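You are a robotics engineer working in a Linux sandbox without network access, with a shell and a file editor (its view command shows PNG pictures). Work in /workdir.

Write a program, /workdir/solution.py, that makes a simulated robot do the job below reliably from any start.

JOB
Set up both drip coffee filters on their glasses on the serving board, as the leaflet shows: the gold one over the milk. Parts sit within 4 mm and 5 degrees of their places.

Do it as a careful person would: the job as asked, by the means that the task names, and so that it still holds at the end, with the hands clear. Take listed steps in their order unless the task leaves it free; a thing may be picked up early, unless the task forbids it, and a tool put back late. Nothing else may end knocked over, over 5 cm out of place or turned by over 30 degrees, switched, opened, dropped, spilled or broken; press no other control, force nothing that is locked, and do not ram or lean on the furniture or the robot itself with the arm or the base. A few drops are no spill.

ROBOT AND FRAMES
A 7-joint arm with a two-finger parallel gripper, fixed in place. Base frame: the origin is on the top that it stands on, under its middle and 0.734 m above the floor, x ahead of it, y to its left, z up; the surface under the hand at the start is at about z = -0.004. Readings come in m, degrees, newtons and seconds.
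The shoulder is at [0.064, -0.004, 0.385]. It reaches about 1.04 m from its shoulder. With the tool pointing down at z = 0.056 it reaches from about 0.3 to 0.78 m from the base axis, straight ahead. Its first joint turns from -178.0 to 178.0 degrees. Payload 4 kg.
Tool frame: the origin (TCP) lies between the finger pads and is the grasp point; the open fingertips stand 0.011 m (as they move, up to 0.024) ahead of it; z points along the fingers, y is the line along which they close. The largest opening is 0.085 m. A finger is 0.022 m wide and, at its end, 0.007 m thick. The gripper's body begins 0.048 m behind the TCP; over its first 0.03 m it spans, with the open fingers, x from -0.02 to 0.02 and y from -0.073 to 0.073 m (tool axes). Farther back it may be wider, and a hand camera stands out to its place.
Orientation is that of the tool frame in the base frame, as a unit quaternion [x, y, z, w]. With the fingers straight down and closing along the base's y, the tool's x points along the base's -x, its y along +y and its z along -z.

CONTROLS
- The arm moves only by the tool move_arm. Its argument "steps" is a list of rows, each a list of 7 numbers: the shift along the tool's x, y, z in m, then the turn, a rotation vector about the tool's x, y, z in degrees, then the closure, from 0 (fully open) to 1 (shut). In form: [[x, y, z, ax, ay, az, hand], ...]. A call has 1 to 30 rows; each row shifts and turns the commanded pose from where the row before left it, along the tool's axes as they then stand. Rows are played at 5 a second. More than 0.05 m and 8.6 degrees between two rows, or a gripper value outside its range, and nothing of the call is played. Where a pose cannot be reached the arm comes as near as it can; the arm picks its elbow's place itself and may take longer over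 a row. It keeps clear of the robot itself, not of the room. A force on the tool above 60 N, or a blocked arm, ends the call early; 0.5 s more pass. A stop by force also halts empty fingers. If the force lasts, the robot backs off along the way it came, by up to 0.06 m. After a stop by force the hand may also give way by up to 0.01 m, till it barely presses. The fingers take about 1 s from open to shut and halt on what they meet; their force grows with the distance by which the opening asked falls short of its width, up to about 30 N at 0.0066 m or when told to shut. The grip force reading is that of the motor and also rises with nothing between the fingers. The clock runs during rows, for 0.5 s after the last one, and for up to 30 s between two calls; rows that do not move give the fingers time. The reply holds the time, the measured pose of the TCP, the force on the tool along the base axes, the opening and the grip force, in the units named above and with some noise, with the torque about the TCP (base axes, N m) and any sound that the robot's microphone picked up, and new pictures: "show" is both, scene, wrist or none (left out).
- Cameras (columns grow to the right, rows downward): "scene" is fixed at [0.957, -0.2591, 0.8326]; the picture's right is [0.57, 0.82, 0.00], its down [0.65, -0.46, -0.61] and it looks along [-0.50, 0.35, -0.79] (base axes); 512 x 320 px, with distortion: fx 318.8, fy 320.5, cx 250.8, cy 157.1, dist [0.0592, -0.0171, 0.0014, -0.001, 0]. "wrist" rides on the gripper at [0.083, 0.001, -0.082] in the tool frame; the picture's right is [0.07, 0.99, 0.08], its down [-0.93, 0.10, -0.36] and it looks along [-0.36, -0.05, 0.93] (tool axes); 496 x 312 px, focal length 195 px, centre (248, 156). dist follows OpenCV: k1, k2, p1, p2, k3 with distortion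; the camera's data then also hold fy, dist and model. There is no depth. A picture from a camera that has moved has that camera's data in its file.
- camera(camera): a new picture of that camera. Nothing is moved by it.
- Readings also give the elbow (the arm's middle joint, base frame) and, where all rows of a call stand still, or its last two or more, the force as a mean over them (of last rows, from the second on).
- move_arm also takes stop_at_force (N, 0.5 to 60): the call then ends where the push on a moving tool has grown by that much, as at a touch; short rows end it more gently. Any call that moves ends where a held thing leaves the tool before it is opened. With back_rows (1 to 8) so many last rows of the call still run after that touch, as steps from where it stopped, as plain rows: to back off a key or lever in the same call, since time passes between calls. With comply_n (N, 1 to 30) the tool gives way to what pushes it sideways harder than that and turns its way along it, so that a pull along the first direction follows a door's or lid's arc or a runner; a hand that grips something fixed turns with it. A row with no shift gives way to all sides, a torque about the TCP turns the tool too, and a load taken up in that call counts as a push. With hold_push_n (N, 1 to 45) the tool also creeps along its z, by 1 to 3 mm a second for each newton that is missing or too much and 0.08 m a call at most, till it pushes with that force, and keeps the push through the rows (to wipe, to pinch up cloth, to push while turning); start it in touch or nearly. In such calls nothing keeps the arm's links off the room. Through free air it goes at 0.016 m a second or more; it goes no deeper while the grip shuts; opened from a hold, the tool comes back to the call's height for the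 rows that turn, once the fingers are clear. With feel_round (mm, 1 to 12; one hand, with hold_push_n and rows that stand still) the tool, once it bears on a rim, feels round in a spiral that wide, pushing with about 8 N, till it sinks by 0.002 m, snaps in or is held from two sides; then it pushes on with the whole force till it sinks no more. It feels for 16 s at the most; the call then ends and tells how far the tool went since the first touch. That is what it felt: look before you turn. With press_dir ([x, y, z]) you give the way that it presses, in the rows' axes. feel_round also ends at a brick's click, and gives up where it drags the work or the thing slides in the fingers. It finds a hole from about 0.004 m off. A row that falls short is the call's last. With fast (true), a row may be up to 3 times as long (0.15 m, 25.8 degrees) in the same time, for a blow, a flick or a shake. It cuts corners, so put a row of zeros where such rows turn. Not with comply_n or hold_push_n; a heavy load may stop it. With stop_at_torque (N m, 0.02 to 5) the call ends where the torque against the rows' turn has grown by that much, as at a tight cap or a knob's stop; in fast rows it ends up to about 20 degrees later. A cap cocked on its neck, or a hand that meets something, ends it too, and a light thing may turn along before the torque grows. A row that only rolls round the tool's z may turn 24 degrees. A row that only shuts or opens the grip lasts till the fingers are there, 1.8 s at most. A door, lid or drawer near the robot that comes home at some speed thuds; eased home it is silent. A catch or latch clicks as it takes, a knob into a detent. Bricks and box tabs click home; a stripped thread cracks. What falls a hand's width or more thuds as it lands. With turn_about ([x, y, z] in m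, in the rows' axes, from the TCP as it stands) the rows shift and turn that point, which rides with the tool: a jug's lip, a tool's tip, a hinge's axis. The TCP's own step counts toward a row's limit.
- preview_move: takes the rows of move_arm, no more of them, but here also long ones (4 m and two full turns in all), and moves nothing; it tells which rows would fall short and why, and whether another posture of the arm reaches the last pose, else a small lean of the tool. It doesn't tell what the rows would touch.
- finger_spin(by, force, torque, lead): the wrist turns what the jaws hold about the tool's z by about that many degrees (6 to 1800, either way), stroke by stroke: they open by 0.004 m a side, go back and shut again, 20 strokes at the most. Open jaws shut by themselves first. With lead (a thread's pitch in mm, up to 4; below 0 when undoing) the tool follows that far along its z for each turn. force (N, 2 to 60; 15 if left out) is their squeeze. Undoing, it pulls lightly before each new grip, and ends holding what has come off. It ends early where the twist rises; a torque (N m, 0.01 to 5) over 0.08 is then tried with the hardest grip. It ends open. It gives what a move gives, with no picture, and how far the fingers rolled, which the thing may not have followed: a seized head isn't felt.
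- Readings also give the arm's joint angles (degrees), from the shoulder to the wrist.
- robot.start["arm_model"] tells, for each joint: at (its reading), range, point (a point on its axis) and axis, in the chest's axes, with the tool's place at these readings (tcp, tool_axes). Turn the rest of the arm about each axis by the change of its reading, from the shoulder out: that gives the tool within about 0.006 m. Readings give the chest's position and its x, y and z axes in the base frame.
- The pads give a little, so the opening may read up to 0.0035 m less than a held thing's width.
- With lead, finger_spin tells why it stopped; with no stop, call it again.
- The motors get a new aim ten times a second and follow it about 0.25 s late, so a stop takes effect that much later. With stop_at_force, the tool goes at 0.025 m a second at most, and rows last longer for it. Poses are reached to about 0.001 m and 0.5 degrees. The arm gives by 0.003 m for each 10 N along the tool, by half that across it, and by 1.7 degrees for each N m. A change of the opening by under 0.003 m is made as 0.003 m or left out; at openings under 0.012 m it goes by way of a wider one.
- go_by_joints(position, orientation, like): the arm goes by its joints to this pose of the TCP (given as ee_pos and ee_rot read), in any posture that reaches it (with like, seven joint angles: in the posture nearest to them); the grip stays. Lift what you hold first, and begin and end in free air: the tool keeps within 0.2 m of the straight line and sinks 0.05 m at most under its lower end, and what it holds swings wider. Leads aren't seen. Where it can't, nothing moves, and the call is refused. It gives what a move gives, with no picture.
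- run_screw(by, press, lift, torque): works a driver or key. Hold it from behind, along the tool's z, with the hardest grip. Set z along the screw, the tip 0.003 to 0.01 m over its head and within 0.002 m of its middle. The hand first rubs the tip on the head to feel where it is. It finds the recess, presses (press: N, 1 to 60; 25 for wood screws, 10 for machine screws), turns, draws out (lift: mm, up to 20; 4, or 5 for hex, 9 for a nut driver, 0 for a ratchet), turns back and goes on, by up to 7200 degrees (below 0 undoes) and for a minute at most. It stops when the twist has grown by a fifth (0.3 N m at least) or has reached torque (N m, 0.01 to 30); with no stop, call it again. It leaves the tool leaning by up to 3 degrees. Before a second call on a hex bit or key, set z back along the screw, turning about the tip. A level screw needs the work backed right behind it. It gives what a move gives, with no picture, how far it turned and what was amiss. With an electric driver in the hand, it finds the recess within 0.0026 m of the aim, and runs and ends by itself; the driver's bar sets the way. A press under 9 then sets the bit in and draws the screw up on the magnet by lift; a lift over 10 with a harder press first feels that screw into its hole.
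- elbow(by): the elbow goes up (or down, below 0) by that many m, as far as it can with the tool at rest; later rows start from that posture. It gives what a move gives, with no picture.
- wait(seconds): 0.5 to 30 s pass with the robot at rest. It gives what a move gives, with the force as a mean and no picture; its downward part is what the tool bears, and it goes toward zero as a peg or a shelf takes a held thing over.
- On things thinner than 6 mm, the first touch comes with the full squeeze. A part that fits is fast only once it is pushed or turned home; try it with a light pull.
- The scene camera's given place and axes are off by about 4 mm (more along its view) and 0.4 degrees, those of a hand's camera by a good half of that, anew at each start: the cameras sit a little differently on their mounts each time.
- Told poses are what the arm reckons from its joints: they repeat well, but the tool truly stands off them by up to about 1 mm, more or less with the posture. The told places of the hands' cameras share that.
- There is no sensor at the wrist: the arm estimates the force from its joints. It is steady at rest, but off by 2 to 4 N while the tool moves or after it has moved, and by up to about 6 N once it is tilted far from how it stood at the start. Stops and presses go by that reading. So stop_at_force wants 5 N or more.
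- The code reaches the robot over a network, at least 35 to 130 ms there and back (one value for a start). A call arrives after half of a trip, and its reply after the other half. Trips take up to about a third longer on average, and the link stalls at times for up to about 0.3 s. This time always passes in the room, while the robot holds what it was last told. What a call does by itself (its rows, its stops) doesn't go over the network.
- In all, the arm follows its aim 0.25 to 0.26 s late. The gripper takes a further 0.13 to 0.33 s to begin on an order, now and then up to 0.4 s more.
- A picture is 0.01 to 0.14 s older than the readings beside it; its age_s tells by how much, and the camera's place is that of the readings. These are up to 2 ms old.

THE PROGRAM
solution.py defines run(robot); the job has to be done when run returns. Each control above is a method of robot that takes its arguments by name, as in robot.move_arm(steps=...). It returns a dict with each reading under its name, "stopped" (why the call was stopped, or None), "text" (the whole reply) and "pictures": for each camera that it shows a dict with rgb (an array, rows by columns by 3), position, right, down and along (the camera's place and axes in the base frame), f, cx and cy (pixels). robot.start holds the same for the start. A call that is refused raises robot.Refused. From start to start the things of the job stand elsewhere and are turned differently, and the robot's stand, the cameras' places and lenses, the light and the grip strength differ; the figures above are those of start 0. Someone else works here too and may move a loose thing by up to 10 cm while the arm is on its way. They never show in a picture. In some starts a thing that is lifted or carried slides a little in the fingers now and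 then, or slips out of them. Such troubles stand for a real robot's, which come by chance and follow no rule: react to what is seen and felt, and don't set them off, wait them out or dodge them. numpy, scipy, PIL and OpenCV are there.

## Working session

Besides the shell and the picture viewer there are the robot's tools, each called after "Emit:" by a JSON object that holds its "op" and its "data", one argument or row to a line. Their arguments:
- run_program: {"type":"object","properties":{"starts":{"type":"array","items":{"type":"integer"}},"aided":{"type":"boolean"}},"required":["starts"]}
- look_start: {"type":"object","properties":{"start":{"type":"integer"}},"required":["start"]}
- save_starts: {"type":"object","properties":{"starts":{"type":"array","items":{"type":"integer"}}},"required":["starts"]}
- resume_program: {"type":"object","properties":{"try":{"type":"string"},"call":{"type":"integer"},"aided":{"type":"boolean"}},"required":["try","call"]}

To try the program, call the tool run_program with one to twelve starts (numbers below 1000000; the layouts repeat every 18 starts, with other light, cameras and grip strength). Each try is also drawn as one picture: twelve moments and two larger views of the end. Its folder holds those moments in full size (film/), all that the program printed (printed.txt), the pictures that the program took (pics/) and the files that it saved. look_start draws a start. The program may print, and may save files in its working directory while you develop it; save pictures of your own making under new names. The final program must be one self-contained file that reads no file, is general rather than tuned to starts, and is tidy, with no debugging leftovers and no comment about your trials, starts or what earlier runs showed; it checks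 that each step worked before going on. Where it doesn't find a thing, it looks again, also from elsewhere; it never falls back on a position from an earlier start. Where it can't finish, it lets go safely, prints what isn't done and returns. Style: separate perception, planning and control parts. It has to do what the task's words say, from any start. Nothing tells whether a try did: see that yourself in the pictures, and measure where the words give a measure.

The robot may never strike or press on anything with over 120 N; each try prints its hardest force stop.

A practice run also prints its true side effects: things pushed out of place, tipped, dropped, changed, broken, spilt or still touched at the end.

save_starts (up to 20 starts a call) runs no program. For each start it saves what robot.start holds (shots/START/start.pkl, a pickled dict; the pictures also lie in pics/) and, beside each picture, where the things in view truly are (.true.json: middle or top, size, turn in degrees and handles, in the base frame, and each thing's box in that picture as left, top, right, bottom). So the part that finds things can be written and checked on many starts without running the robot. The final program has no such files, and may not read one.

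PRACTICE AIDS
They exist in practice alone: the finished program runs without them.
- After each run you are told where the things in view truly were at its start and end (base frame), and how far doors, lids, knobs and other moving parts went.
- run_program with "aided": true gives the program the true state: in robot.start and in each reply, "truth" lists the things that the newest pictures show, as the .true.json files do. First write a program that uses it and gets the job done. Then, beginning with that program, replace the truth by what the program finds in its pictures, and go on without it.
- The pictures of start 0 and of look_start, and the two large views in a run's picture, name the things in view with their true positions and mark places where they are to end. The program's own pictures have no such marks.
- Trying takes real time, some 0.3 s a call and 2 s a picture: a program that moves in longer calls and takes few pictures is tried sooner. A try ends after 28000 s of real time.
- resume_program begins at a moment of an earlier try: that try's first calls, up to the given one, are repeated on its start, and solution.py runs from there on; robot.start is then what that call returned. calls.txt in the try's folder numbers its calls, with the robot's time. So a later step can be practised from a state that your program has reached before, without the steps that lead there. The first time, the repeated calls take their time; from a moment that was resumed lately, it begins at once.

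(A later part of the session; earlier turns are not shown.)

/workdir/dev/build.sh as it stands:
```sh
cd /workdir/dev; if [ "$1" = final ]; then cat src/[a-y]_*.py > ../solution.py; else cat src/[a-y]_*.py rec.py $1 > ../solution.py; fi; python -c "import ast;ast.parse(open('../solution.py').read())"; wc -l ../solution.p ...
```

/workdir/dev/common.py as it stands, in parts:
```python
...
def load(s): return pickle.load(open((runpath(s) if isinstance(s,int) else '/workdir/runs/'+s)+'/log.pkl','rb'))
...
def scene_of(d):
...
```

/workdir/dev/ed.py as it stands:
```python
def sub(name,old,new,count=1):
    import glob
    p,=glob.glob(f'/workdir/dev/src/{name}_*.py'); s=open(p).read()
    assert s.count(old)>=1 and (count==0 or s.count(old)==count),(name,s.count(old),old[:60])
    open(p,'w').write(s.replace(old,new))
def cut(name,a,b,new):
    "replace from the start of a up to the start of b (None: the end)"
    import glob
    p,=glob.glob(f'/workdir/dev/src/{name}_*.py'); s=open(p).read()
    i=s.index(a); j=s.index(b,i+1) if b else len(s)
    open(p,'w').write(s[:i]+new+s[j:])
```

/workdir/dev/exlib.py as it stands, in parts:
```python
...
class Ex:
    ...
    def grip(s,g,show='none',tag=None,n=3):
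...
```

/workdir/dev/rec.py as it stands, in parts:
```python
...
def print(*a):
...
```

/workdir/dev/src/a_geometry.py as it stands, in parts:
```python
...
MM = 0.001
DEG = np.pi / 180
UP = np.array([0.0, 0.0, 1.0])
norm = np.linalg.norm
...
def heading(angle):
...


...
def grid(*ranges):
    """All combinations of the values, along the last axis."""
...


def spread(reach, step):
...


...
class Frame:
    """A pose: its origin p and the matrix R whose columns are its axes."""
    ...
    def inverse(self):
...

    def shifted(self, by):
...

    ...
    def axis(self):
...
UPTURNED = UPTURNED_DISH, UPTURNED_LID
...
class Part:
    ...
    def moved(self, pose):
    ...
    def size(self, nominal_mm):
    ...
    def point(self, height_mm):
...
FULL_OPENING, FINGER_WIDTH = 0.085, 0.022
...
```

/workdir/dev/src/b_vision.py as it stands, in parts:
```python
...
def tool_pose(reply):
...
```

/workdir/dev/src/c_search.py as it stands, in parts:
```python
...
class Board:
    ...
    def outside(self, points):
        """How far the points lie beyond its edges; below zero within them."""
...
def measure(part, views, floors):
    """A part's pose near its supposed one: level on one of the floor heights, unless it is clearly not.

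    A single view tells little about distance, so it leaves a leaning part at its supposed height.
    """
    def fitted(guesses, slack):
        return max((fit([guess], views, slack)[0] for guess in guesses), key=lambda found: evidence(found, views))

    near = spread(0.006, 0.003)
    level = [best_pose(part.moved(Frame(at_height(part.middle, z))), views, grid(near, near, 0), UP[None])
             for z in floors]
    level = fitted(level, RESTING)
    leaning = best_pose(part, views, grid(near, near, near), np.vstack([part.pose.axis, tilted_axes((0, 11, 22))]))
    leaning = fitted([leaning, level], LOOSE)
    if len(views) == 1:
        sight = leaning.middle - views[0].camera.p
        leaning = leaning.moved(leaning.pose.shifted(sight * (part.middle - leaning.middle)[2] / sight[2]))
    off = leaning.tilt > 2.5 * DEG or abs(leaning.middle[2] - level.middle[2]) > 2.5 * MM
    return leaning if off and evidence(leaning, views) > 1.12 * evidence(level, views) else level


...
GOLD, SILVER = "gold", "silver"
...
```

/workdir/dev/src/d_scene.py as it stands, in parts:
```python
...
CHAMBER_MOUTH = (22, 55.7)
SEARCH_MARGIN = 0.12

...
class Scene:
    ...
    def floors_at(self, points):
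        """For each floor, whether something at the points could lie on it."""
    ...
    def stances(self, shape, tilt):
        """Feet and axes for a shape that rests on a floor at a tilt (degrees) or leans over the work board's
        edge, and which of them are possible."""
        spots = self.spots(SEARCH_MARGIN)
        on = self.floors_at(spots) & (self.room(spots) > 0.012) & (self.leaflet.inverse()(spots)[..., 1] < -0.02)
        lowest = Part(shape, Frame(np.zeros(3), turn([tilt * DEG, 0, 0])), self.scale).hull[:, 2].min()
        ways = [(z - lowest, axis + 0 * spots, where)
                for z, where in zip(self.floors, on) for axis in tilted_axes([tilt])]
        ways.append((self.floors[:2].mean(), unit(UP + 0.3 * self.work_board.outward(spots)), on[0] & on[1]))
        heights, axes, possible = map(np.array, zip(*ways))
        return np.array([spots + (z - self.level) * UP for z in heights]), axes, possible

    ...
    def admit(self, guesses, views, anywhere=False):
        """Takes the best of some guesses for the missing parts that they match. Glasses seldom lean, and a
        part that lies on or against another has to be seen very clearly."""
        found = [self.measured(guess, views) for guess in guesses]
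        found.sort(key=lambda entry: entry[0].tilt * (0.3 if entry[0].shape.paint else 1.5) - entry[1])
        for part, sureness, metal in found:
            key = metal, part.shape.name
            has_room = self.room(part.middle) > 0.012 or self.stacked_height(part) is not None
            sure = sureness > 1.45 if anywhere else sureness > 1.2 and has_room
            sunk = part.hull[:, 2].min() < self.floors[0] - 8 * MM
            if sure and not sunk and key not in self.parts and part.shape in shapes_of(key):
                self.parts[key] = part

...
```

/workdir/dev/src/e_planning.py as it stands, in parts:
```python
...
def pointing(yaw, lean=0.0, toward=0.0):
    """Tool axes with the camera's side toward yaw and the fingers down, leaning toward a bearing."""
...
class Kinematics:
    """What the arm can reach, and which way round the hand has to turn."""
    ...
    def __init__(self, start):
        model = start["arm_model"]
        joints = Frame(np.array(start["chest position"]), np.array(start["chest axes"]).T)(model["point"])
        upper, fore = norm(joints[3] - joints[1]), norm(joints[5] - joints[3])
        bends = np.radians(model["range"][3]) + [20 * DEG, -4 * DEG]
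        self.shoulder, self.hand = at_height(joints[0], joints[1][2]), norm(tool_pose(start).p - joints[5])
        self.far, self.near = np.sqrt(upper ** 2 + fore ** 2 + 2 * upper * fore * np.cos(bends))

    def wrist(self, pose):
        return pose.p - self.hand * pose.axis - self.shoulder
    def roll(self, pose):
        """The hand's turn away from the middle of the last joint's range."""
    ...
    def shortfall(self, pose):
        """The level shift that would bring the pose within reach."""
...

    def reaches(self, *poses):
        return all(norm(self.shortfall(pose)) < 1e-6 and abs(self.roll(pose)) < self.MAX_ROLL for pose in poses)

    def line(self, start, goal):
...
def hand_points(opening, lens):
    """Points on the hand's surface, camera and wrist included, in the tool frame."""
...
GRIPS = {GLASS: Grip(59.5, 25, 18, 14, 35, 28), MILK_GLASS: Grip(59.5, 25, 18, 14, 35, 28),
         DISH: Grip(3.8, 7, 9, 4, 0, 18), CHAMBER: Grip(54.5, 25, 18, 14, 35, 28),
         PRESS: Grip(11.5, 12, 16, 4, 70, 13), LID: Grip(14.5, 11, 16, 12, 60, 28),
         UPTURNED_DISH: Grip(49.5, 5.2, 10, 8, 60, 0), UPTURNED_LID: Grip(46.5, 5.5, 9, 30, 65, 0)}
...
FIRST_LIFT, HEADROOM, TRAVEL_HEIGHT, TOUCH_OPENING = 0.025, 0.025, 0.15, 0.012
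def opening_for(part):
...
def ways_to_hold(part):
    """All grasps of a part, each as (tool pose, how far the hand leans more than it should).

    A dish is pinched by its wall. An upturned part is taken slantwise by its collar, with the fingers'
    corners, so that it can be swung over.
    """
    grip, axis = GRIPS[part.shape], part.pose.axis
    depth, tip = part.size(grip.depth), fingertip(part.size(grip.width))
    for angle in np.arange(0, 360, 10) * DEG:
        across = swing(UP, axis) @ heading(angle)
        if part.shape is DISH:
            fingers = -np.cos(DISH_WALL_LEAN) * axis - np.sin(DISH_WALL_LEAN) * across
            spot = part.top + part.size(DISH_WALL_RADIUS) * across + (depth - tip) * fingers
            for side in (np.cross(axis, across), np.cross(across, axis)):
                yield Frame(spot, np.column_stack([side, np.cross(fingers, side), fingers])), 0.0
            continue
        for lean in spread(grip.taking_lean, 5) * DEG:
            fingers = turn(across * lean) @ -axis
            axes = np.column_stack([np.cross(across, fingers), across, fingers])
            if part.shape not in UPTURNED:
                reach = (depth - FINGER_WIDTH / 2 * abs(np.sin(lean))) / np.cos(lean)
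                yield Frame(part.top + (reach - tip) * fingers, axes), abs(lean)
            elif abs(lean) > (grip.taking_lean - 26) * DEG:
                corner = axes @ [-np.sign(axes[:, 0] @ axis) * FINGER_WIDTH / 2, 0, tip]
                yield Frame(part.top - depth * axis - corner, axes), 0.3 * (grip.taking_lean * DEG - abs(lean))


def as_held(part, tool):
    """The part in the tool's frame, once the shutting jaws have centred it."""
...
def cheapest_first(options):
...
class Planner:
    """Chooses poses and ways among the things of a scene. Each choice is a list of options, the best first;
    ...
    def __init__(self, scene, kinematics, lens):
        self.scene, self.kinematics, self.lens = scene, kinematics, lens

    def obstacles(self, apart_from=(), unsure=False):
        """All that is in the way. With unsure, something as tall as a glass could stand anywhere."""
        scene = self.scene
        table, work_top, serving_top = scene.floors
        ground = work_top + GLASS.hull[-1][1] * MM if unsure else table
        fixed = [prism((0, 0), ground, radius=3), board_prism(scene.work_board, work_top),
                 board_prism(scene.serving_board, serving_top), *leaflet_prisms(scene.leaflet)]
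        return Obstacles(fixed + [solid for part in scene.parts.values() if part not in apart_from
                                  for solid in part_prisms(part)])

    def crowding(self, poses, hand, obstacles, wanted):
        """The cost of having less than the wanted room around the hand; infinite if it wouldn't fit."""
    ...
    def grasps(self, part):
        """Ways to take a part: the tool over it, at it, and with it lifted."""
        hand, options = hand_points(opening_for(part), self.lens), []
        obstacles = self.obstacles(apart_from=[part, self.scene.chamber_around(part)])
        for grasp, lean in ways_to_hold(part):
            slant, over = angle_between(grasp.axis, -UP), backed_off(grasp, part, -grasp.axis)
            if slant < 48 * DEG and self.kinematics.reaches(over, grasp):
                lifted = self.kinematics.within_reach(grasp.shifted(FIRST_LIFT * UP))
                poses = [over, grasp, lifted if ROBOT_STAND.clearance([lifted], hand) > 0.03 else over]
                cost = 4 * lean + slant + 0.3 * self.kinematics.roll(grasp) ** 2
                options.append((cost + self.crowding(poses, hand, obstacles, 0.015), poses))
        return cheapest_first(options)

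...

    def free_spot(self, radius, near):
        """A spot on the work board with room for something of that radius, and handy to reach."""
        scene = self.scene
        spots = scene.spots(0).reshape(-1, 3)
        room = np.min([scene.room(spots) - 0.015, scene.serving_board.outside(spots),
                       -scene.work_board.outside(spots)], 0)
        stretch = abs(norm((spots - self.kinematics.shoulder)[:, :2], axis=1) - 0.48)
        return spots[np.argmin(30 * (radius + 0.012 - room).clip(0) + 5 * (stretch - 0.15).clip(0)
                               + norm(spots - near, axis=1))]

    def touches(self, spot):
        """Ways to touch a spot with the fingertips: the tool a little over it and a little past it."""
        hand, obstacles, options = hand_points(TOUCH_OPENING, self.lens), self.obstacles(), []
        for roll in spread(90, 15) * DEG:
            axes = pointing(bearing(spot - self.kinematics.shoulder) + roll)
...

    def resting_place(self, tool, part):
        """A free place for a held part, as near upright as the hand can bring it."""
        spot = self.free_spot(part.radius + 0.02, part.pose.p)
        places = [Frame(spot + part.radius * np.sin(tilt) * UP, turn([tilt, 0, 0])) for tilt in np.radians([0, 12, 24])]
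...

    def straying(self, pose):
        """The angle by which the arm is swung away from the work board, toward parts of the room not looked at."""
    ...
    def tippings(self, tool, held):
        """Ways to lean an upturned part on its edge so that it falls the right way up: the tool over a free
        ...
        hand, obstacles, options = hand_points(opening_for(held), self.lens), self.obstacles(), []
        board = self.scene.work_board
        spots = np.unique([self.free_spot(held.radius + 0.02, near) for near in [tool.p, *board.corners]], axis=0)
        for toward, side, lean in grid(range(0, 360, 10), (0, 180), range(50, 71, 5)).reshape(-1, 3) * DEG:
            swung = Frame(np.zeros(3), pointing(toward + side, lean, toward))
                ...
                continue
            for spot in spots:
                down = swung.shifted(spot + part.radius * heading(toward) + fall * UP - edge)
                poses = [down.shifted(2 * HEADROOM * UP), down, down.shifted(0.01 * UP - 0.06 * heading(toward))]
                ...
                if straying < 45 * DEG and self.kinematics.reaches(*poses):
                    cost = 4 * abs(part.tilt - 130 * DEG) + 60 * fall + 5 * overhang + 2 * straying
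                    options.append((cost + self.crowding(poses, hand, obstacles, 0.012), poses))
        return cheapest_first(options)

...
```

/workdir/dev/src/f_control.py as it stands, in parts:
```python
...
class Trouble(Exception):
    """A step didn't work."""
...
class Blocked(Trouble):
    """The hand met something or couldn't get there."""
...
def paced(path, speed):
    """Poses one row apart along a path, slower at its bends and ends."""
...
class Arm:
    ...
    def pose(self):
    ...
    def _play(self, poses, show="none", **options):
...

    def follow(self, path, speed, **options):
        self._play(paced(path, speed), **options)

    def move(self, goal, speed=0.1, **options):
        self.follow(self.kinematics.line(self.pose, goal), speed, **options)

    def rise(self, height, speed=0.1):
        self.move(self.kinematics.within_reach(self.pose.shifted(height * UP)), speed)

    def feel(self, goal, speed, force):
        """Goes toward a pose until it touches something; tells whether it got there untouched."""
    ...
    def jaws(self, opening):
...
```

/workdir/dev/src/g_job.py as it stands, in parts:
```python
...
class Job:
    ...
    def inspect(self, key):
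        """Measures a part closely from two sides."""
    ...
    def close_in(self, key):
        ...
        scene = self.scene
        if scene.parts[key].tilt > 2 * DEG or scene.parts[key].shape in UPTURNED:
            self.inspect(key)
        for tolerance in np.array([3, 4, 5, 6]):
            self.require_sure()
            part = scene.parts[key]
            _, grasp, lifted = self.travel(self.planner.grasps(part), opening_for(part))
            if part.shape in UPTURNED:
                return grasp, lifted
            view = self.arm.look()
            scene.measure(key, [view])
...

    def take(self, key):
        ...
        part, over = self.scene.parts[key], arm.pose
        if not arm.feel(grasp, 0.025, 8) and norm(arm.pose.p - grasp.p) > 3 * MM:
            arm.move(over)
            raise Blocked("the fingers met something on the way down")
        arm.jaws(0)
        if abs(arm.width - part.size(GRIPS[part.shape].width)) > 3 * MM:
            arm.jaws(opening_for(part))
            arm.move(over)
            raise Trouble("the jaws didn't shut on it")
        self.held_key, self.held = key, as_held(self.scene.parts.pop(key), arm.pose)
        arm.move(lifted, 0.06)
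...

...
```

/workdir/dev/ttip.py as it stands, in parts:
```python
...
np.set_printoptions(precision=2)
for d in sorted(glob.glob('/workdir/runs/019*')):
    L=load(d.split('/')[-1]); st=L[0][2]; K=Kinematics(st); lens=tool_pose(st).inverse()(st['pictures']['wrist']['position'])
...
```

```bash
cd /workdir/dev && python - <<'E'
from ed import *
sub('e','''        self.far, self.near = np.sqrt(upper ** 2 + fore ** 2 + 2 * upper * fore * np.cos(bends))
''','''        self.far, self.near = np.sqrt(upper ** 2 + fore ** 2 + 2 * upper * fore * np.cos(bends))
        self.barred = []
''')
sub('e','''    def reaches(self, *poses):
        return all(norm(self.shortfall(pose)) < 1e-6 and abs(self.roll(pose)) < self.MAX_ROLL for pose in poses)
''','''    def bar(self, pose):
        """Rules out the postures near that of a pose."""
        self.barred.append(self.wrist(pose))

    def reaches(self, *poses):
        return all(norm(self.shortfall(pose)) < 1e-6 and abs(self.roll(pose)) < self.MAX_ROLL
                   and all(norm(self.wrist(pose) - wrist) > 0.12 for wrist in self.barred) for pose in poses)
''')
sub('f','''    def follow(self, path, speed, **options):
        self._play(paced(path, speed), **options)
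''','''    def follow(self, path, speed, **options):
        """Goes along a path. If a link of the arm meets something, the arm won't be sent there again."""
        try:
            self._play(paced(path, speed), **options)
        except Blocked as stop:
            if "arm was blocked" in str(stop):
                self.kinematics.bar(path[-1])
            raise
''')
sub('e','''                corner = axes @ [-np.sign(axes[:, 0] @ axis) * FINGER_WIDTH / 2, 0, tip]
                yield Frame(part.top - depth * axis - corner, axes), 0.3 * (grip.taking_lean * DEG - abs(lean))
''','''                camera_above = axes[:, 0] @ axis > 0
                corner = axes @ [(-1 if camera_above else 1) * FINGER_WIDTH / 2, 0, tip]
                awkwardness = 0.3 * (grip.taking_lean * DEG - abs(lean) + camera_above)
                yield Frame(part.top - depth * axis - corner, axes), awkwardness
''')
sub('e','''each as (tool pose, how far the hand leans more than it should).''','''each as (tool pose, how awkward it is).''')
sub('e','''        for grasp, lean in ways_to_hold(part):''','''        for grasp, awkwardness in ways_to_hold(part):''')
sub('e','''cost = 4 * lean + slant''','''cost = 4 * awkwardness + slant''')
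E
sh build.sh stage.py; awk 'length>120{print FILENAME": "FNR": "length}' src/*.py
```

```text
1742 ../solution.py
src/c_search.py: 138: 123
src/e_planning.py: 61: 121
src/f_control.py: 25: 123
```

Emit:
{"op": "run_program", "data": {
  "starts": [60,61,65,66,67,68],
  "aided": true
}}

```text
start 60: the program ran to its end; ended at 1730 s after 818 calls; force stops 0; side effects: phin lid silver was dropped, not set down; picture: runs/020_start60/film.png
truly, at the start (base frame, m): milk glass middle [0.371, -0.33, 0.053], turned 104.0 degrees; gold filter dish middle [0.173, -0.17, 0.019], turned 67.0 degrees; gold filter chamber middle [0.559, -0.297, 0.04], turned 38.0 degrees; gold filter press middle [0.253, -0.206, 0.026], turned 156.0 degrees; gold filter lid middle [0.712, -0.313, 0.021], turned -96.0 degrees; plain glass middle [0.288, -0.355, 0.053], turned -112.0 degrees; silver filter dish middle [0.644, -0.148, 0.019], turned 132.0 degrees; silver filter chamber middle [0.463, -0.31, 0.04], turned -2.0 degrees; silver filter press middle [0.562, -0.156, 0.026], turned -153.0 degrees; silver filter lid middle [0.178, -0.283, 0.025], turned 160.0 degrees; leaflet middle [0.388, -0.511, 0.132], turned -174.0 degrees; coffee work board middle [0.415, -0.228, 0.005], turned -174.0 degrees; serving board middle [0.411, -0.19, 0.02], turned -174.0 degrees
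truly, at the end (base frame, m): milk glass middle [0.469, -0.184, 0.063], turned 104.0 degrees; gold filter dish middle [0.469, -0.185, 0.108], turned 130.0 degrees; gold filter chamber middle [0.47, -0.185, 0.137], turned 38.0 degrees; gold filter lid middle [0.47, -0.185, 0.175], turned -97.0 degrees; plain glass middle [0.354, -0.198, 0.063], turned -112.0 degrees; silver filter dish middle [0.354, -0.197, 0.108], turned 56.0 degrees; silver filter chamber middle [0.353, -0.197, 0.137], turned -3.0 degrees; silver filter press middle [0.354, -0.197, 0.148], turned -156.0 degrees; silver filter lid middle [0.319, -0.259, 0.033], turned 105.0 degrees; serving board middle [0.411, -0.19, 0.02], turned -174.0 degrees; coffee work board middle [0.415, -0.228, 0.005], turned -174.0 degrees; leaflet middle [0.388, -0.511, 0.132], turned -174.0 degrees
[120] gold dish: staged
[161]   found gold dish  5 -10 1.84
[205] silver dish: staged
[245]   update missing/weak/moved [('silver', 'press')] [] []
[245]   found silver dish  0 0 1.78
[347] silver press: it was not found
[385]   found silver press  0 0 1.97
[429] gold lid: staged
[470]   found gold lid  0 0 2.04
[507] silver lid: staged
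[546]   update missing/weak/moved [('silver', 'lid')] [] []
[546] silver lid: it was not found
[584]   update missing/weak/moved [('silver', 'lid')] [] []
[584] silver lid: it was not found
[624]   update missing/weak/moved [('silver', 'lid')] [] []
[624] silver lid: it was not found
[662]   update missing/weak/moved [('silver', 'lid')] [] []
[662] silver lid: it was not found
[700]   update missing/weak/moved [('silver', 'lid')] [] []
[700] silver lid: it was not found
[741]   update missing/weak/moved [('silver', 'lid')] [] []
[741] silver lid: it was not found
[779]   update missing/weak/moved [('silver', 'lid')] [] []
[779] silver lid: it was not found
[817]   update missing/weak/moved [('silver', 'lid')] [] []
[818] Not done. Not in place: silver lid
[818] cpu 803

start 61: the program ran to its end; ended at 1321 s after 613 calls; force stops 0; side effects: phin dish silver was dropped, not set down; picture: runs/020_start61/film.png
truly, at the start (base frame, m): milk glass middle [0.25, -0.293, 0.046], turned 125.0 degrees; gold filter dish middle [0.145, -0.667, 0.016], turned -170.0 degrees; gold filter chamber middle [0.252, -0.565, 0.034], turned 73.0 degrees; gold filter press middle [0.107, -0.278, 0.022], turned -147.0 degrees; gold filter lid middle [0.315, -0.179, 0.021], turned -90.0 degrees; plain glass middle [0.254, -0.366, 0.046], turned 47.0 degrees; silver filter dish middle [0.146, -0.215, 0.016], turned 70.0 degrees; silver filter chamber middle [0.25, -0.498, 0.034], turned 125.0 degrees; silver filter press middle [0.112, -0.575, 0.022], turned 174.0 degrees; silver filter lid middle [0.235, -0.662, 0.021], turned -93.0 degrees; leaflet middle [0.437, -0.464, 0.129], turned -91.0 degrees; coffee work board middle [0.186, -0.433, 0.002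], turned -93.0 degrees; serving board middle [0.146, -0.431, 0.017], turned -93.0 degrees
truly, at the end (base frame, m): milk glass middle [0.149, -0.378, 0.055], turned 124.0 degrees; gold filter dish middle [0.148, -0.378, 0.095], turned 167.0 degrees; gold filter chamber middle [0.252, -0.565, 0.034], turned 73.0 degrees; gold filter press middle [0.107, -0.278, 0.022], turned -147.0 degrees; gold filter lid middle [0.315, -0.179, 0.021], turned -90.0 degrees; plain glass middle [0.144, -0.483, 0.055], turned 46.0 degrees; silver filter dish middle [0.169, -0.3, 0.017], turned 37.0 degrees; silver filter chamber middle [0.25, -0.498, 0.034], turned 125.0 degrees; silver filter press middle [0.112, -0.575, 0.022], turned 174.0 degrees; silver filter lid middle [0.235, -0.662, 0.021], turned -93.0 degrees; serving board middle [0.146, -0.431, 0.017], turned -93.0 degrees; coffee work board middle [0.186, -0.433, 0.002], turned -93.0 degrees; leaflet middle [0.437, -0.464, 0.129], turned -91.0 degrees
[119] gold dish: staged
[159]   found gold dish  11 4 1.79
[202] silver dish: staged
[241]   found silver dish  0 0 1.82
[246]   meas silver dish close_in [5.9 0.8 8.6] tilt 0.0 0.0 1.53
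[254] silver dish: the jaws didn't shut on it
[294]   update missing/weak/moved [] [] [('silver dish', 10)]
[299]   meas silver dish close_in [7.  1.5 8.6] tilt 0.0 0.0 1.49
[307] silver dish: the jaws didn't shut on it
[347]   update missing/weak/moved [] [] [('silver dish', 11)]
[352]   meas silver dish close_in [6.  0.5 8.6] tilt 0.0 0.0 1.51
[360] silver dish: the jaws didn't shut on it
[400]   update missing/weak/moved [] [] [('silver dish', 10)]
[405]   meas silver dish close_in [5.9 0.8 8.6] tilt 0.0 0.0 1.52
[413] silver dish: the jaws didn't shut on it
[453]   update missing/weak/moved [] [] [('silver dish', 10)]
[458]   meas silver dish close_in [5.7 0.4 8.5] tilt 0.0 0.0 1.55
[466] silver dish: the jaws didn't shut on it
[506]   update missing/weak/moved [] [] [('silver dish', 11)]
[511]   meas silver dish close_in [6.  0.3 8.5] tilt 0.0 0.0 1.47
[519] silver dish: the jaws didn't shut on it
[559]   update missing/weak/moved [] [] [('silver dish', 10)]
[564]   meas silver dish close_in [6.  0.3 8.6] tilt 0.0 0.0 1.55
[572] silver dish: the jaws didn't shut on it
[612]   update missing/weak/moved [] [] [('silver dish', 10)]
[613] Not done. Not in place: silver dish, gold chamber, silver chamber, gold press, silver press, gold lid, silver lid
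[613] cpu 364

start 65: the program ran to its end; ended at 1265 s after 644 calls; force stops 0; side effects: none; picture: runs/020_start65/film.png
truly, at the start (base frame, m): milk glass middle [0.493, 0.286, 0.051], turned -12.0 degrees; gold filter dish middle [0.238, 0.051, 0.01], turned 154.0 degrees; gold filter chamber middle [0.371, 0.308, 0.038], turned -38.0 degrees; gold filter press middle [0.274, 0.168, 0.024], turned -121.0 degrees; gold filter lid middle [0.656, 0.274, 0.024], turned -15.0 degrees; plain glass middle [0.276, 0.27, 0.051], turned -156.0 degrees; silver filter dish middle [0.689, 0.096, 0.015], turned -63.0 degrees; silver filter chamber middle [0.564, 0.304, 0.038], turned 106.0 degrees; silver filter press middle [0.697, 0.182, 0.024], turned -160.0 degrees; silver filter lid middle [0.212, 0.323, 0.024], turned 111.0 degrees; serving board middle [0.439, 0.177, 0.019], turned 4.0 degrees; coffee work board middle [0.437, 0.215, 0.005], turned 4.0 degrees; leaflet middle [0.41, 0.487, 0.132], turned 4.0 degrees
truly, at the end (base frame, m): milk glass middle [0.382, 0.174, 0.059], turned -12.0 degrees; gold filter dish middle [0.382, 0.174, 0.102], turned 134.0 degrees; gold filter chamber middle [0.384, 0.174, 0.129], turned -38.0 degrees; gold filter lid middle [0.385, 0.174, 0.165], turned -17.0 degrees; plain glass middle [0.494, 0.182, 0.059], turned -155.0 degrees; silver filter dish middle [0.494, 0.183, 0.102], turned -47.0 degrees; silver filter chamber middle [0.495, 0.181, 0.129], turned 108.0 degrees; silver filter lid middle [0.494, 0.182, 0.165], turned 48.0 degrees; serving board middle [0.438, 0.178, 0.019], turned 4.0 degrees; coffee work board middle [0.437, 0.215, 0.005], turned 4.0 degrees; leaflet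 middle [0.41, 0.487, 0.132], turned 4.0 degrees
[62]   LOST gold glass close_in 0.49
[62] gold glass: something is not where it should be
[102]   found gold glass  0 0 2.01
[171] gold dish: staged
[210]   found gold dish  0 0 1.93
[254] silver dish: staged
[294]   found silver dish  0 0 1.83
[334]   meas silver dish inspect [-3.2  3.6 -3.7] tilt 0.4 0.0 2.17
[358]   meas silver dish inspect [ 0.9 -1.4  3.3] tilt 0.1 7.1 2.19
[499] gold lid: staged
[539]   found gold lid  0 0 2.07
[576] silver lid: staged
[615]   found silver lid  0 0 2.21
[644] Both filters are set up on their glasses.
[644] cpu 217

start 66: the program ran to its end; ended at 430 s after 199 calls; force stops 0; side effects: none; picture: runs/020_start66/film.png
truly, at the start (base frame, m): milk glass middle [0.316, 0.28, 0.051], turned -36.0 degrees; gold filter dish middle [0.219, 0.089, 0.019], turned -45.0 degrees; gold filter chamber middle [0.617, 0.263, 0.038], turned -80.0 degrees; gold filter press middle [0.26, 0.183, 0.025], turned 131.0 degrees; gold filter lid middle [0.696, 0.249, 0.024], turned 27.0 degrees; plain glass middle [0.501, 0.253, 0.051], turned -125.0 degrees; silver filter dish middle [0.689, 0.101, 0.019], turned 126.0 degrees; silver filter chamber middle [0.409, 0.257, 0.038], turned -70.0 degrees; silver filter press middle [0.653, 0.011, 0.014], turned 18.0 degrees; silver filter lid middle [0.196, 0.286, 0.024], turned 49.0 degrees; serving board middle [0.467, 0.127, 0.019], turned 0.0 degrees; coffee work board middle [0.467, 0.165, 0.005], turned 0.0 degrees
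truly, at the end (base frame, m): milk glass middle [0.41, 0.126, 0.06], turned -36.0 degrees; gold filter dish middle [0.318, 0.084, 0.024], turned -74.0 degrees; gold filter chamber middle [0.617, 0.263, 0.038], turned -80.0 degrees; gold filter press middle [0.26, 0.183, 0.025], turned 131.0 degrees; gold filter lid middle [0.696, 0.249, 0.024], turned 27.0 degrees; plain glass middle [0.524, 0.126, 0.06], turned -126.0 degrees; silver filter dish middle [0.689, 0.101, 0.019], turned 126.0 degrees; silver filter chamber middle [0.409, 0.257, 0.038], turned -70.0 degrees; silver filter press middle [0.653, 0.011, 0.014], turned 18.0 degrees; silver filter lid middle [0.196, 0.286, 0.024], turned 49.0 degrees; serving board middle [0.467, 0.127, 0.019], turned 0.0 degrees; coffee work board middle [0.467, 0.165, 0.005], turned 0.0 degrees
[118] gold dish: staged
[158]   found gold dish UPTURNED 6 5 1.96
[174]   doubt gold glass 0.27
[174]   doubt silver chamber 0.18
[174] gold dish: there is no way for the hand
[176] gold dish: there is no way for the hand
[178] gold dish: there is no way for the hand
[180] gold dish: there is no way for the hand
[182] gold dish: there is no way for the hand
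[184] gold dish: there is no way for the hand
[186] gold dish: there is no way for the hand
[188] gold dish: there is no way for the hand
[198]   meas gold dish inspect [-0.   0.4 -0.4] tilt 5.9 5.5 1.98
[199] Not done. Not in place: gold dish, silver dish, gold chamber, silver chamber, gold press, silver press, gold lid, silver lid
[199] cpu 95

start 67: the program ran to its end; ended at 1172 s after 562 calls; force stops 0; side effects: none; picture: runs/020_start67/film.png
truly, at the start (base frame, m): milk glass middle [0.585, -0.271, 0.049], turned -178.0 degrees; gold filter dish middle [0.252, -0.075, 0.018], turned -54.0 degrees; gold filter chamber middle [0.449, -0.106, 0.037], turned -175.0 degrees; gold filter press middle [0.53, -0.363, 0.024], turned 103.0 degrees; gold filter lid middle [0.342, 0.087, 0.017], turned -119.0 degrees; plain glass middle [0.395, -0.003, 0.049], turned -95.0 degrees; silver filter dish middle [0.577, -0.459, 0.018], turned -59.0 degrees; silver filter chamber middle [0.534, -0.156, 0.037], turned 26.0 degrees; silver filter press middle [0.31, -0.123, 0.024], turned -64.0 degrees; silver filter lid middle [0.623, -0.355, 0.023], turned 5.0 degrees; leaflet middle [0.648, -0.027, 0.131], turned -49.0 degrees; coffee work board middle [0.443, -0.213, 0.004], turned -47.0 degrees; serving board middle [0.416, -0.239, 0.018], turned -47.0 degrees
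truly, at the end (base frame, m): milk glass middle [0.378, -0.2, 0.058], turned -178.0 degrees; gold filter dish middle [0.379, -0.199, 0.1], turned -51.0 degrees; gold filter chamber middle [0.449, -0.106, 0.037], turned -175.0 degrees; gold filter press middle [0.537, -0.347, 0.024], turned 94.0 degrees; gold filter lid middle [0.342, 0.087, 0.017], turned -119.0 degrees; plain glass middle [0.452, -0.278, 0.058], turned -105.0 degrees; silver filter dish middle [0.569, -0.311, 0.018], turned -75.0 degrees; silver filter chamber middle [0.534, -0.156, 0.037], turned 26.0 degrees; silver filter press middle [0.31, -0.123, 0.024], turned -64.0 degrees; silver filter lid middle [0.623, -0.355, 0.023], turned 5.0 degrees; serving board middle [0.416, -0.239, 0.018], turned -47.0 degrees; coffee work board middle [0.443, -0.213, 0.004], turned -47.0 degrees; leaflet middle [0.648, -0.027, 0.131], turned -49.0 degrees
[120] gold dish: staged
[160]   update missing/weak/moved [] [('silver press', 1.3)] []
[160]   found gold dish  0 88 2.1
[195] silver dish: staged
[234]   update missing/weak/moved [('gold', 'press')] [] []
[234]   found silver dish  0 0 1.74
[241] silver dish: the fingers met something on the way down
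[281]   update missing/weak/moved [('gold', 'press')] [] [('silver dish', 4)]
[288] silver dish: the fingers met something on the way down
[329]   update missing/weak/moved [('gold', 'press')] [] []
[336] silver dish: the fingers met something on the way down
[375]   update missing/weak/moved [('gold', 'press')] [] [('silver dish', 4)]
[382] silver dish: the fingers met something on the way down
[422]   update missing/weak/moved [('gold', 'press')] [] [('silver dish', 5)]
[429] silver dish: the fingers met something on the way down
[468]   update missing/weak/moved [('gold', 'press')] [] []
[475] silver dish: the fingers met something on the way down
[515]   update missing/weak/moved [('gold', 'press')] [] [('silver dish', 3)]
[522] silver dish: it slipped out of the fingers
[561]   update missing/weak/moved [('gold', 'press')] [] [('silver dish', 4)]
[562] Not done. Not in place: silver dish, gold chamber, silver chamber, gold press, silver press, gold lid, silver lid
[562] cpu 432

start 68: the program ran to its end; ended at 1185 s after 603 calls; force stops 0; side effects: none; picture: runs/020_start68/film.png
truly, at the start (base frame, m): milk glass middle [0.453, 0.363, 0.045], turned 24.0 degrees; gold filter dish middle [0.174, 0.205, 0.014], turned 133.0 degrees; gold filter chamber middle [0.286, 0.336, 0.033], turned -57.0 degrees; gold filter press middle [0.58, 0.184, 0.02], turned 131.0 degrees; gold filter lid middle [0.669, 0.313, 0.019], turned -169.0 degrees; plain glass middle [0.384, 0.336, 0.045], turned -110.0 degrees; silver filter dish middle [0.686, 0.176, 0.014], turned 178.0 degrees; silver filter chamber middle [0.565, 0.347, 0.033], turned -90.0 degrees; silver filter press middle [0.28, 0.173, 0.02], turned -35.0 degrees; silver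 filter lid middle [0.159, 0.329, 0.019], turned -118.0 degrees; leaflet middle [0.386, 0.541, 0.127], turned 7.0 degrees; coffee work board middle [0.425, 0.264, 0.0], turned 3.0 degrees; serving board middle [0.427, 0.223, 0.014], turned 3.0 degrees
truly, at the end (base frame, m): milk glass middle [0.372, 0.221, 0.054], turned 24.0 degrees; gold filter dish middle [0.373, 0.221, 0.097], turned 137.0 degrees; gold filter chamber middle [0.373, 0.221, 0.123], turned -58.0 degrees; gold filter lid middle [0.373, 0.221, 0.159], turned 160.0 degrees; plain glass middle [0.482, 0.227, 0.054], turned -110.0 degrees; silver filter dish middle [0.482, 0.227, 0.097], turned 180.0 degrees; silver filter chamber middle [0.483, 0.227, 0.123], turned -90.0 degrees; silver filter lid middle [0.483, 0.226, 0.159], turned -90.0 degrees; serving board middle [0.427, 0.223, 0.014], turned 3.0 degrees; coffee work board middle [0.425, 0.264, 0.0], turned 3.0 degrees; leaflet middle [0.386, 0.542, 0.127], turned 7.0 degrees
[119] gold dish: staged
[159]   update missing/weak/moved [('silver', 'press')] [] []
[159]   found gold dish  0 0 1.82
[166] gold dish: the fingers met something on the way down
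[205]   update missing/weak/moved [('silver', 'press')] [] []
[241] silver dish: staged
[281]   found silver dish  0 0 2.03
[281]   found silver press  0 0 2.37
[417] gold lid: staged
[456]   found gold lid  4 1 2.14
[501] silver lid: staged
[541]   found silver lid  17 -5 1.9
[574]   meas silver lid inspect [-0.   0.2 -0.1] tilt 0.5 0.0 2.14
[603] Both filters are set up on their glasses.
[603] cpu 196
```

```bash
cd /workdir/dev && sed -i "s#runs/019\*#runs/020*#" ttip2.py ttip.py && timeout 200 python ttip2.py; cat t1.py; timeout 100 python - <<'E'
from common import *
L=load('020_start66'); st=L[0][2]; K=Kinematics(st); lens=tool_pose(st).inverse()(st['pictures']['wrist']['position'])
S,m=scene_of(L[168][2]['snap']); P=Planner(S,K,lens); part=S.parts[GOLD,'dish']
o=P.grasps(part); print(len(o))
for over,g,l in o[:12]:
    h=as_held(part,g); S.parts.pop((GOLD,'dish'),None); print(h.pose.axis,round(K.roll(g)/DEG),len(P.tippings(g,h)))
print([round(as_held(part,g).pose.axis[0],1) for _,g,_ in o])
E
```

```text
from common import *
def one(a):
    d,i,key=a
    L=load(d); S,m=scene_of(L[i][2]['snap']); V=[View(r,m) for j,r in pics(L,lambda t:t=='look_again/survey') if j<=i][-12:]
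    rec=[]; om=Scene.measured
    def measured(self,g,v): r=om(self,g,v); rec.append(r); return r
    Scene.measured=measured
    t=time.time(); S.update(V,True); Scene.measured=om
    T=[t for _,_,r in L[:i+1] for t in r.get('truth',[]) if t['name']==nameof(key)][-1]; p=S.parts.get(key)
    o=f"{d} {i} t{time.time()-t:.0f} {S.missing()} {p and ((p.middle-T['centre'])*1000).round(1)} {p and round(p.tilt/DEG)} true {T['tilt']}\n"
    for sh in shapes_of(key): o+='    '+str([(round(float(e),2),g[0],round(p.tilt/DEG),round(norm(p.middle-T['centre'])*1000)) for p,e,g in sorted(rec,key=lambda r:-r[1]) if p.shape is sh][:7])+'\n'
    print(o,end='',flush=True)
par(one,[('018_start60',537,(SILVER,'lid')),('018_start60',575,(SILVER,'lid')),('018_start60',615,(SILVER,'lid')),('018_start63',738,(SILVER,'lid')),('018_start63',820,(SILVER,'lid')),('018_start63',547,(SILVER,'lid'))])
40
[-0.707 -0.    -0.707] -45 0
[-0.643 -0.    -0.766] -48 0
[-0.707 -0.    -0.707] -50 0
[-0.574 -0.    -0.819] -51 0
[-0.643 -0.    -0.766] -54 0
[-0.707  0.    -0.707] -56 0
[-0.574 -0.    -0.819] -58 0
[-0.707 -0.    -0.707] -39 0
[-0.643  0.    -0.766] -60 0
[-0.707  0.    -0.707] -62 4
[-0.574  0.    -0.819] 59 0
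[-0.574  0.    -0.819] -65 0
[np.float64(-0.7), np.float64(-0.6), np.float64(-0.7), np.float64(-0.6), np.float64(-0.6), np.float64(-0.7), np.float64(-0.6), np.float64(-0.7), np.float64(-0.6), np.float64(-0.7), np.float64(-0.6), np.float64(-0.6), np.float64(-0.6), np.float64(-0.6), np.float64(-0.6), np.float64(-0.7), np.float64(-0.8), np.float64(-0.7), np.float64(-0.6), np.float64(-0.6), np.float64(-0.7), np.float64(-0.6), np.float64(-0.6), np.float64(-0.6), np.float64(-0.6), np.float64(-0.7), np.float64(-0.6), np.float64(-0.6), np.float64(0.6), np.float64(0.7), np.float64(0.6), np.float64(0.6), np.float64(0.6), np.float64(0.6), np.float64(0.7), np.float64(0.6), np.float64(0.6), np.float64(0.6), np.float64(0.7), np.float64(0.6)]
```

View /workdir/runs/020_start60/film.png

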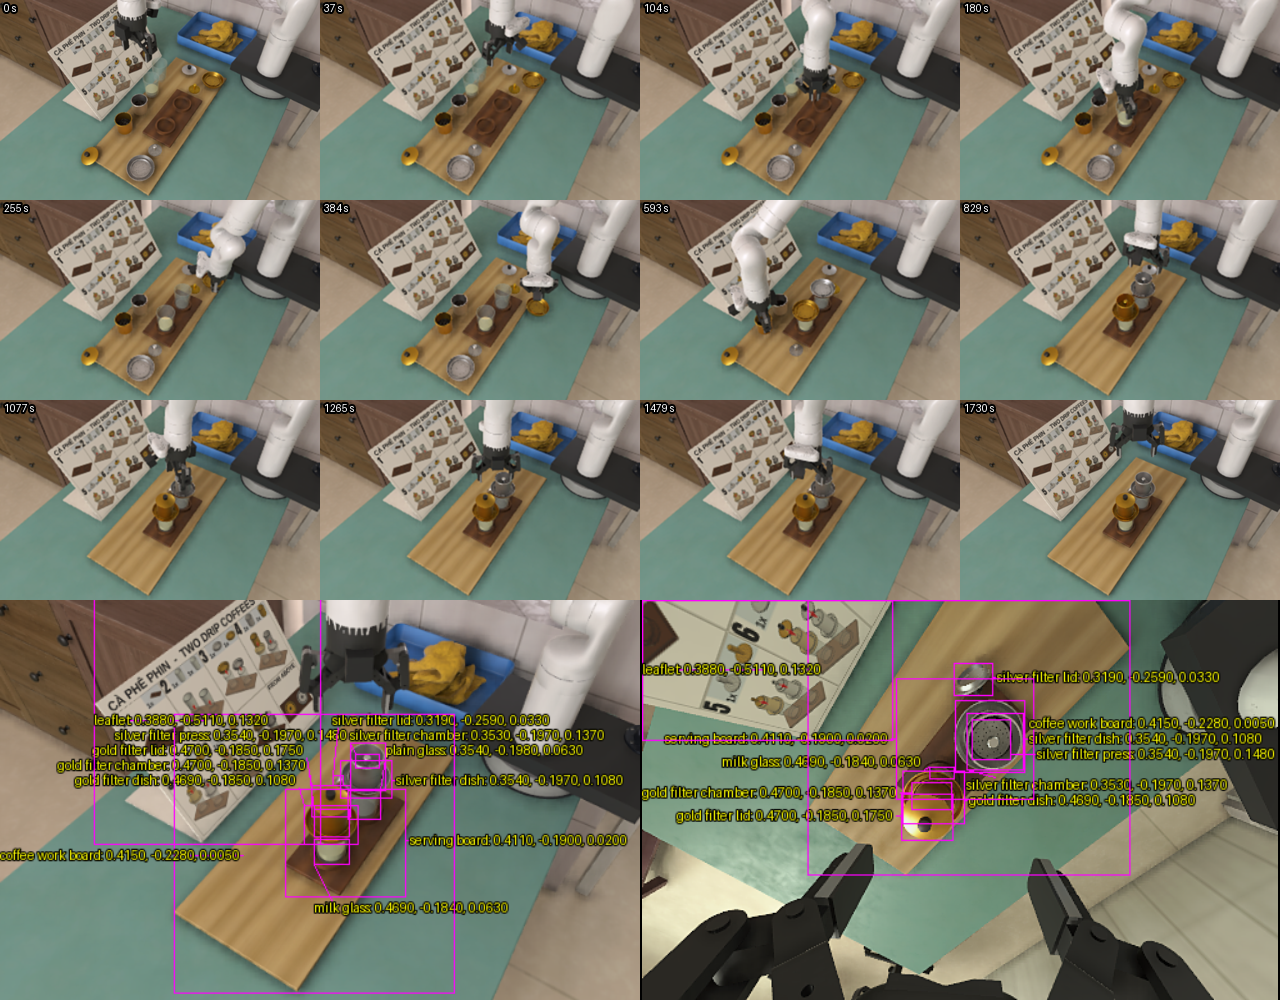

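```bash
cd /workdir/dev && python - <<'E'
from ed import *
cut('e','    def free_spot(self','    def touches(self','''    def free_spots(self, radius, near, step=0.004):
        """Spots on the work board, first those that have room for something of that radius and are handy."""
        scene = self.scene
        spots = scene.spots(0, step).reshape(-1, 3)
        room = np.min([scene.room(spots) - 0.015, scene.serving_board.outside(spots),
                       -scene.work_board.outside(spots)], 0) - radius
        stretch = abs(norm((spots - self.kinematics.shoulder)[:, :2], axis=1) - 0.48)
        costs = 30 * (0.032 - room).clip(0) + 5 * (stretch - 0.15).clip(0) + norm(spots - near, axis=1)
        return cheapest_first(zip(np.where(room >= min(-0.005, room.max()), costs, np.inf), spots))

''')
sub('e','spot = self.free_spot(part.radius + 0.02, part.pose.p)','spot = self.free_spots(part.radius, part.pose.p)[0]')
sub('e','''        board = self.scene.work_board
        spots = np.unique([self.free_spot(held.radius + 0.02, near) for near in [tool.p, *board.corners]], axis=0)
''','''        board, spots = self.scene.work_board, self.free_spots(held.radius, tool.p, step=0.025)
''')
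sub('e','''            for spot in spots:
''','''            for rank, spot in enumerate(spots):
''')
sub('e','''+ 5 * overhang + 2 * straying
''','''+ 5 * overhang + 2 * straying + 0.03 * rank
''')
# one view keeps the floor
sub('c','''    A single view tells little about distance, so it leaves a leaning part at its supposed height.''','''    A single view tells little about distance, so it leaves the part at its supposed height.''')
sub('c','''    near = spread(0.006, 0.003)
    level = [''','''    if len(views) == 1:
        floors = [min(floors, key=lambda z: abs(z - part.pose.p[2]))]
    near = spread(0.006, 0.003)
    level = [''')
# parts that touch
sub('d','SEARCH_MARGIN = 0.12','SEARCH_MARGIN, LEAST_ROOM = 0.12, 0.003')
sub('d','''        on = self.floors_at(spots) & (self.room(spots) > 0.012) & (self.leaflet.inverse()(spots)[..., 1] < -0.02)''','''        on = self.floors_at(spots) & (self.room(spots) > LEAST_ROOM) & (self.leaflet.inverse()(spots)[..., 1] < -0.02)''')
sub('d','self.room(part.middle) > 0.012 or','self.room(part.middle) > LEAST_ROOM or')
# another grasp after a failed one
sub('e','''        self.scene, self.kinematics, self.lens = scene, kinematics, lens
''','''        self.scene, self.kinematics, self.lens = scene, kinematics, lens
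        self.failed_grasps = []
''')
sub('e','''        """Ways to take a part: the tool over it, at it, and with it lifted."""''','''        """Ways to take a part, unlike those that have failed: the tool over it, at it, and with it lifted."""''')
sub('e','''                cost = 4 * awkwardness + slant + 0.3 * self.kinematics.roll(grasp) ** 2
''','''                failures = sum(norm(grasp.p - failed.p) < 0.03 and abs(grasp.R[:, 1] @ failed.R[:, 1]) > 0.8
                               for failed in self.failed_grasps)
                cost = 4 * awkwardness + slant + 0.3 * self.kinematics.roll(grasp) ** 2 + 2 * failures
''')
sub('g','''        if scene.parts[key].tilt > 2 * DEG or scene.parts[key].shape in UPTURNED:
            self.inspect(key)
''','''        part = scene.parts[key]
        failed_before = any(norm(failed.p - part.top) < part.radius + 0.02 for failed in self.planner.failed_grasps)
        if part.tilt > 2 * DEG or part.shape in UPTURNED or failed_before:
            self.inspect(key)
''')
sub('g','''        scene = self.scene
        part = scene.parts[key]
''','''        scene, part = self.scene, self.scene.parts[key]
''')
sub('g','''        if not arm.feel(grasp, 0.025, 8) and norm(arm.pose.p - grasp.p) > 3 * MM:
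            arm.move(over)
            raise Blocked("the fingers met something on the way down")
        arm.jaws(0)
        if abs(arm.width - part.size(GRIPS[part.shape].width)) > 3 * MM:
            arm.jaws(opening_for(part))
            arm.move(over)
            raise Trouble("the jaws didn't shut on it")
''','''        reached = arm.feel(grasp, 0.025, 8) or norm(arm.pose.p - grasp.p) < 3 * MM
        if reached:
            arm.jaws(0)
        if not reached or abs(arm.width - part.size(GRIPS[part.shape].width)) > 3 * MM:
            self.planner.failed_grasps.append(grasp)
            arm.jaws(opening_for(part))
            arm.move(over)
            raise Trouble("the jaws didn't shut on it" if reached else "the fingers met something on the way down")
''')
E
timeout 400 python - <<'E'
from common import *
L=load('020_start66'); st=L[0][2]; K=Kinematics(st); lens=tool_pose(st).inverse()(st['pictures']['wrist']['position'])
S,m=scene_of(L[168][2]['snap']); P=Planner(S,K,lens); part=S.parts[GOLD,'dish']
o=P.grasps(part); print(len(o))
for over,g,l in o[:4]:
    h=as_held(part,g); S.parts.pop((GOLD,'dish'),None); t=time.time(); T=P.tippings(g,h); print(h.pose.axis,round(K.roll(g)/DEG),len(T),len(P.free_spots(h.radius,g.p,.025)),T and T[0][1].p,time.time()-t)
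E
sed -i "s#runs/020\*#runs/019*#" ttip.py; timeout 300 python ttip.py
```

```text
40
[-0.707 -0.    -0.707] -45 0 9 [] 0.23578476905822754
[-0.643 -0.    -0.766] -48 0 9 [] 0.22287702560424805
[-0.707 -0.    -0.707] -50 0 9 [] 0.24345064163208008
[-0.574 -0.    -0.819] -51 0 9 [] 0.1440260410308838
start59 174 ('gold', 'dish') 28 0.2s [0.76 0.2  0.06] wrist [ 0.61 -0.05 -0.17] stray 12 roll -105 far 0.27 lean 60 tilt 95 fall 13 way side 31
start60 262 ('silver', 'dish') 125 0.6s [ 0.64 -0.26  0.05] wrist [ 0.63  0.01 -0.2 ] stray 34 roll -101 far 0.06 lean 65 tilt 105 fall 0 way side 34
start60 586 ('silver', 'lid') 399 1.9s [ 0.61 -0.27  0.05] wrist [ 0.27 -0.36 -0.23] stray 20 roll 73 far 0.32 lean 70 tilt 110 fall 4 way side 28
start61 176 ('gold', 'dish') 72 0.5s [ 0.11 -0.65  0.04] wrist [-0.09 -0.41 -0.21] stray 29 roll 43 far 0.24 lean 65 tilt 105 fall 0 way side 29
start61 318 ('silver', 'dish') 113 0.7s [ 0.25 -0.23  0.04] wrist [-0.08 -0.27 -0.19] stray 32 roll 116 far 0.08 lean 60 tilt 105 fall 0 way side 32
start64 258 ('silver', 'dish') 44 0.2s [0.66 0.04 0.07] wrist [ 0.6  -0.24 -0.19] stray 33 roll -68 far 0.06 lean 65 tilt 100 fall 25 way side 33
start64 581 ('silver', 'lid') 779 3.0s [0.69 0.08 0.03] wrist [ 0.43  0.25 -0.2 ] stray 19 roll -70 far 0.25 lean 60 tilt 99 fall 0 way side 20
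```

```bash
cd /workdir/dev && timeout 400 python - <<'E'
from common import *
L=load('020_start66'); st=L[0][2]; K=Kinematics(st); lens=tool_pose(st).inverse()(st['pictures']['wrist']['position'])
S,m=scene_of(L[168][2]['snap']); self=P=Planner(S,K,lens); part=S.parts[GOLD,'dish']
_,g,_=P.grasps(part)[0]; held=as_held(part,g); S.parts.pop((GOLD,'dish'))
hand, obstacles = hand_points(opening_for(held), self.lens), self.obstacles(); spots=P.free_spots(held.radius,g.p,.025); print(np.array(spots)[:,:2].T); C=Counter(); ok=[]
for toward, side, lean in grid(range(0, 360, 10), (0, 180), range(50, 71, 5)).reshape(-1, 3) * DEG:
    swung = Frame(np.zeros(3), pointing(toward + side, lean, toward)); part = held.moved(swung @ held.pose)
    edge = min(part.hull, key=lambda point: point[2]); fall = max(0, edge[2] - swung(hand)[:, 2].min() + 0.005)
    if part.tilt < 94 * DEG or fall > 0.025: continue
    for spot in spots:
        down = swung.shifted(spot + part.radius * heading(toward) + fall * UP - edge)
        poses = [down.shifted(2 * HEADROOM * UP), down, down.shifted(0.01 * UP - 0.06 * heading(toward))]
        r=K.reaches(*poses); c=np.isfinite(self.crowding(poses, hand, obstacles, 0.012)); C[r,bool(c)]+=1
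        if r and c: ok.append((round(P.straying(poses[-1])/DEG),round(lean/DEG),round(toward/DEG),*spot[:2].round(2).tolist()))
print(C,sorted(ok)[:8])
E
```

```text
[[0.52  0.32  0.295 0.495 0.27  0.245 0.295 0.22  0.22 ]
 [0.239 0.239 0.089 0.239 0.089 0.089 0.114 0.089 0.114]]
Counter({(False, False): 975, (False, True): 377, (True, False): 220, (True, True): 48}) [(53, 50, 100, 0.29, 0.11), (56, 55, 100, 0.29, 0.11), (57, 60, 100, 0.29, 0.11), (59, 50, 90, 0.29, 0.11), (59, 50, 310, 0.32, 0.24), (60, 50, 310, 0.29, 0.09), (60, 50, 310, 0.29, 0.11), (61, 55, 310, 0.32, 0.24)]
```

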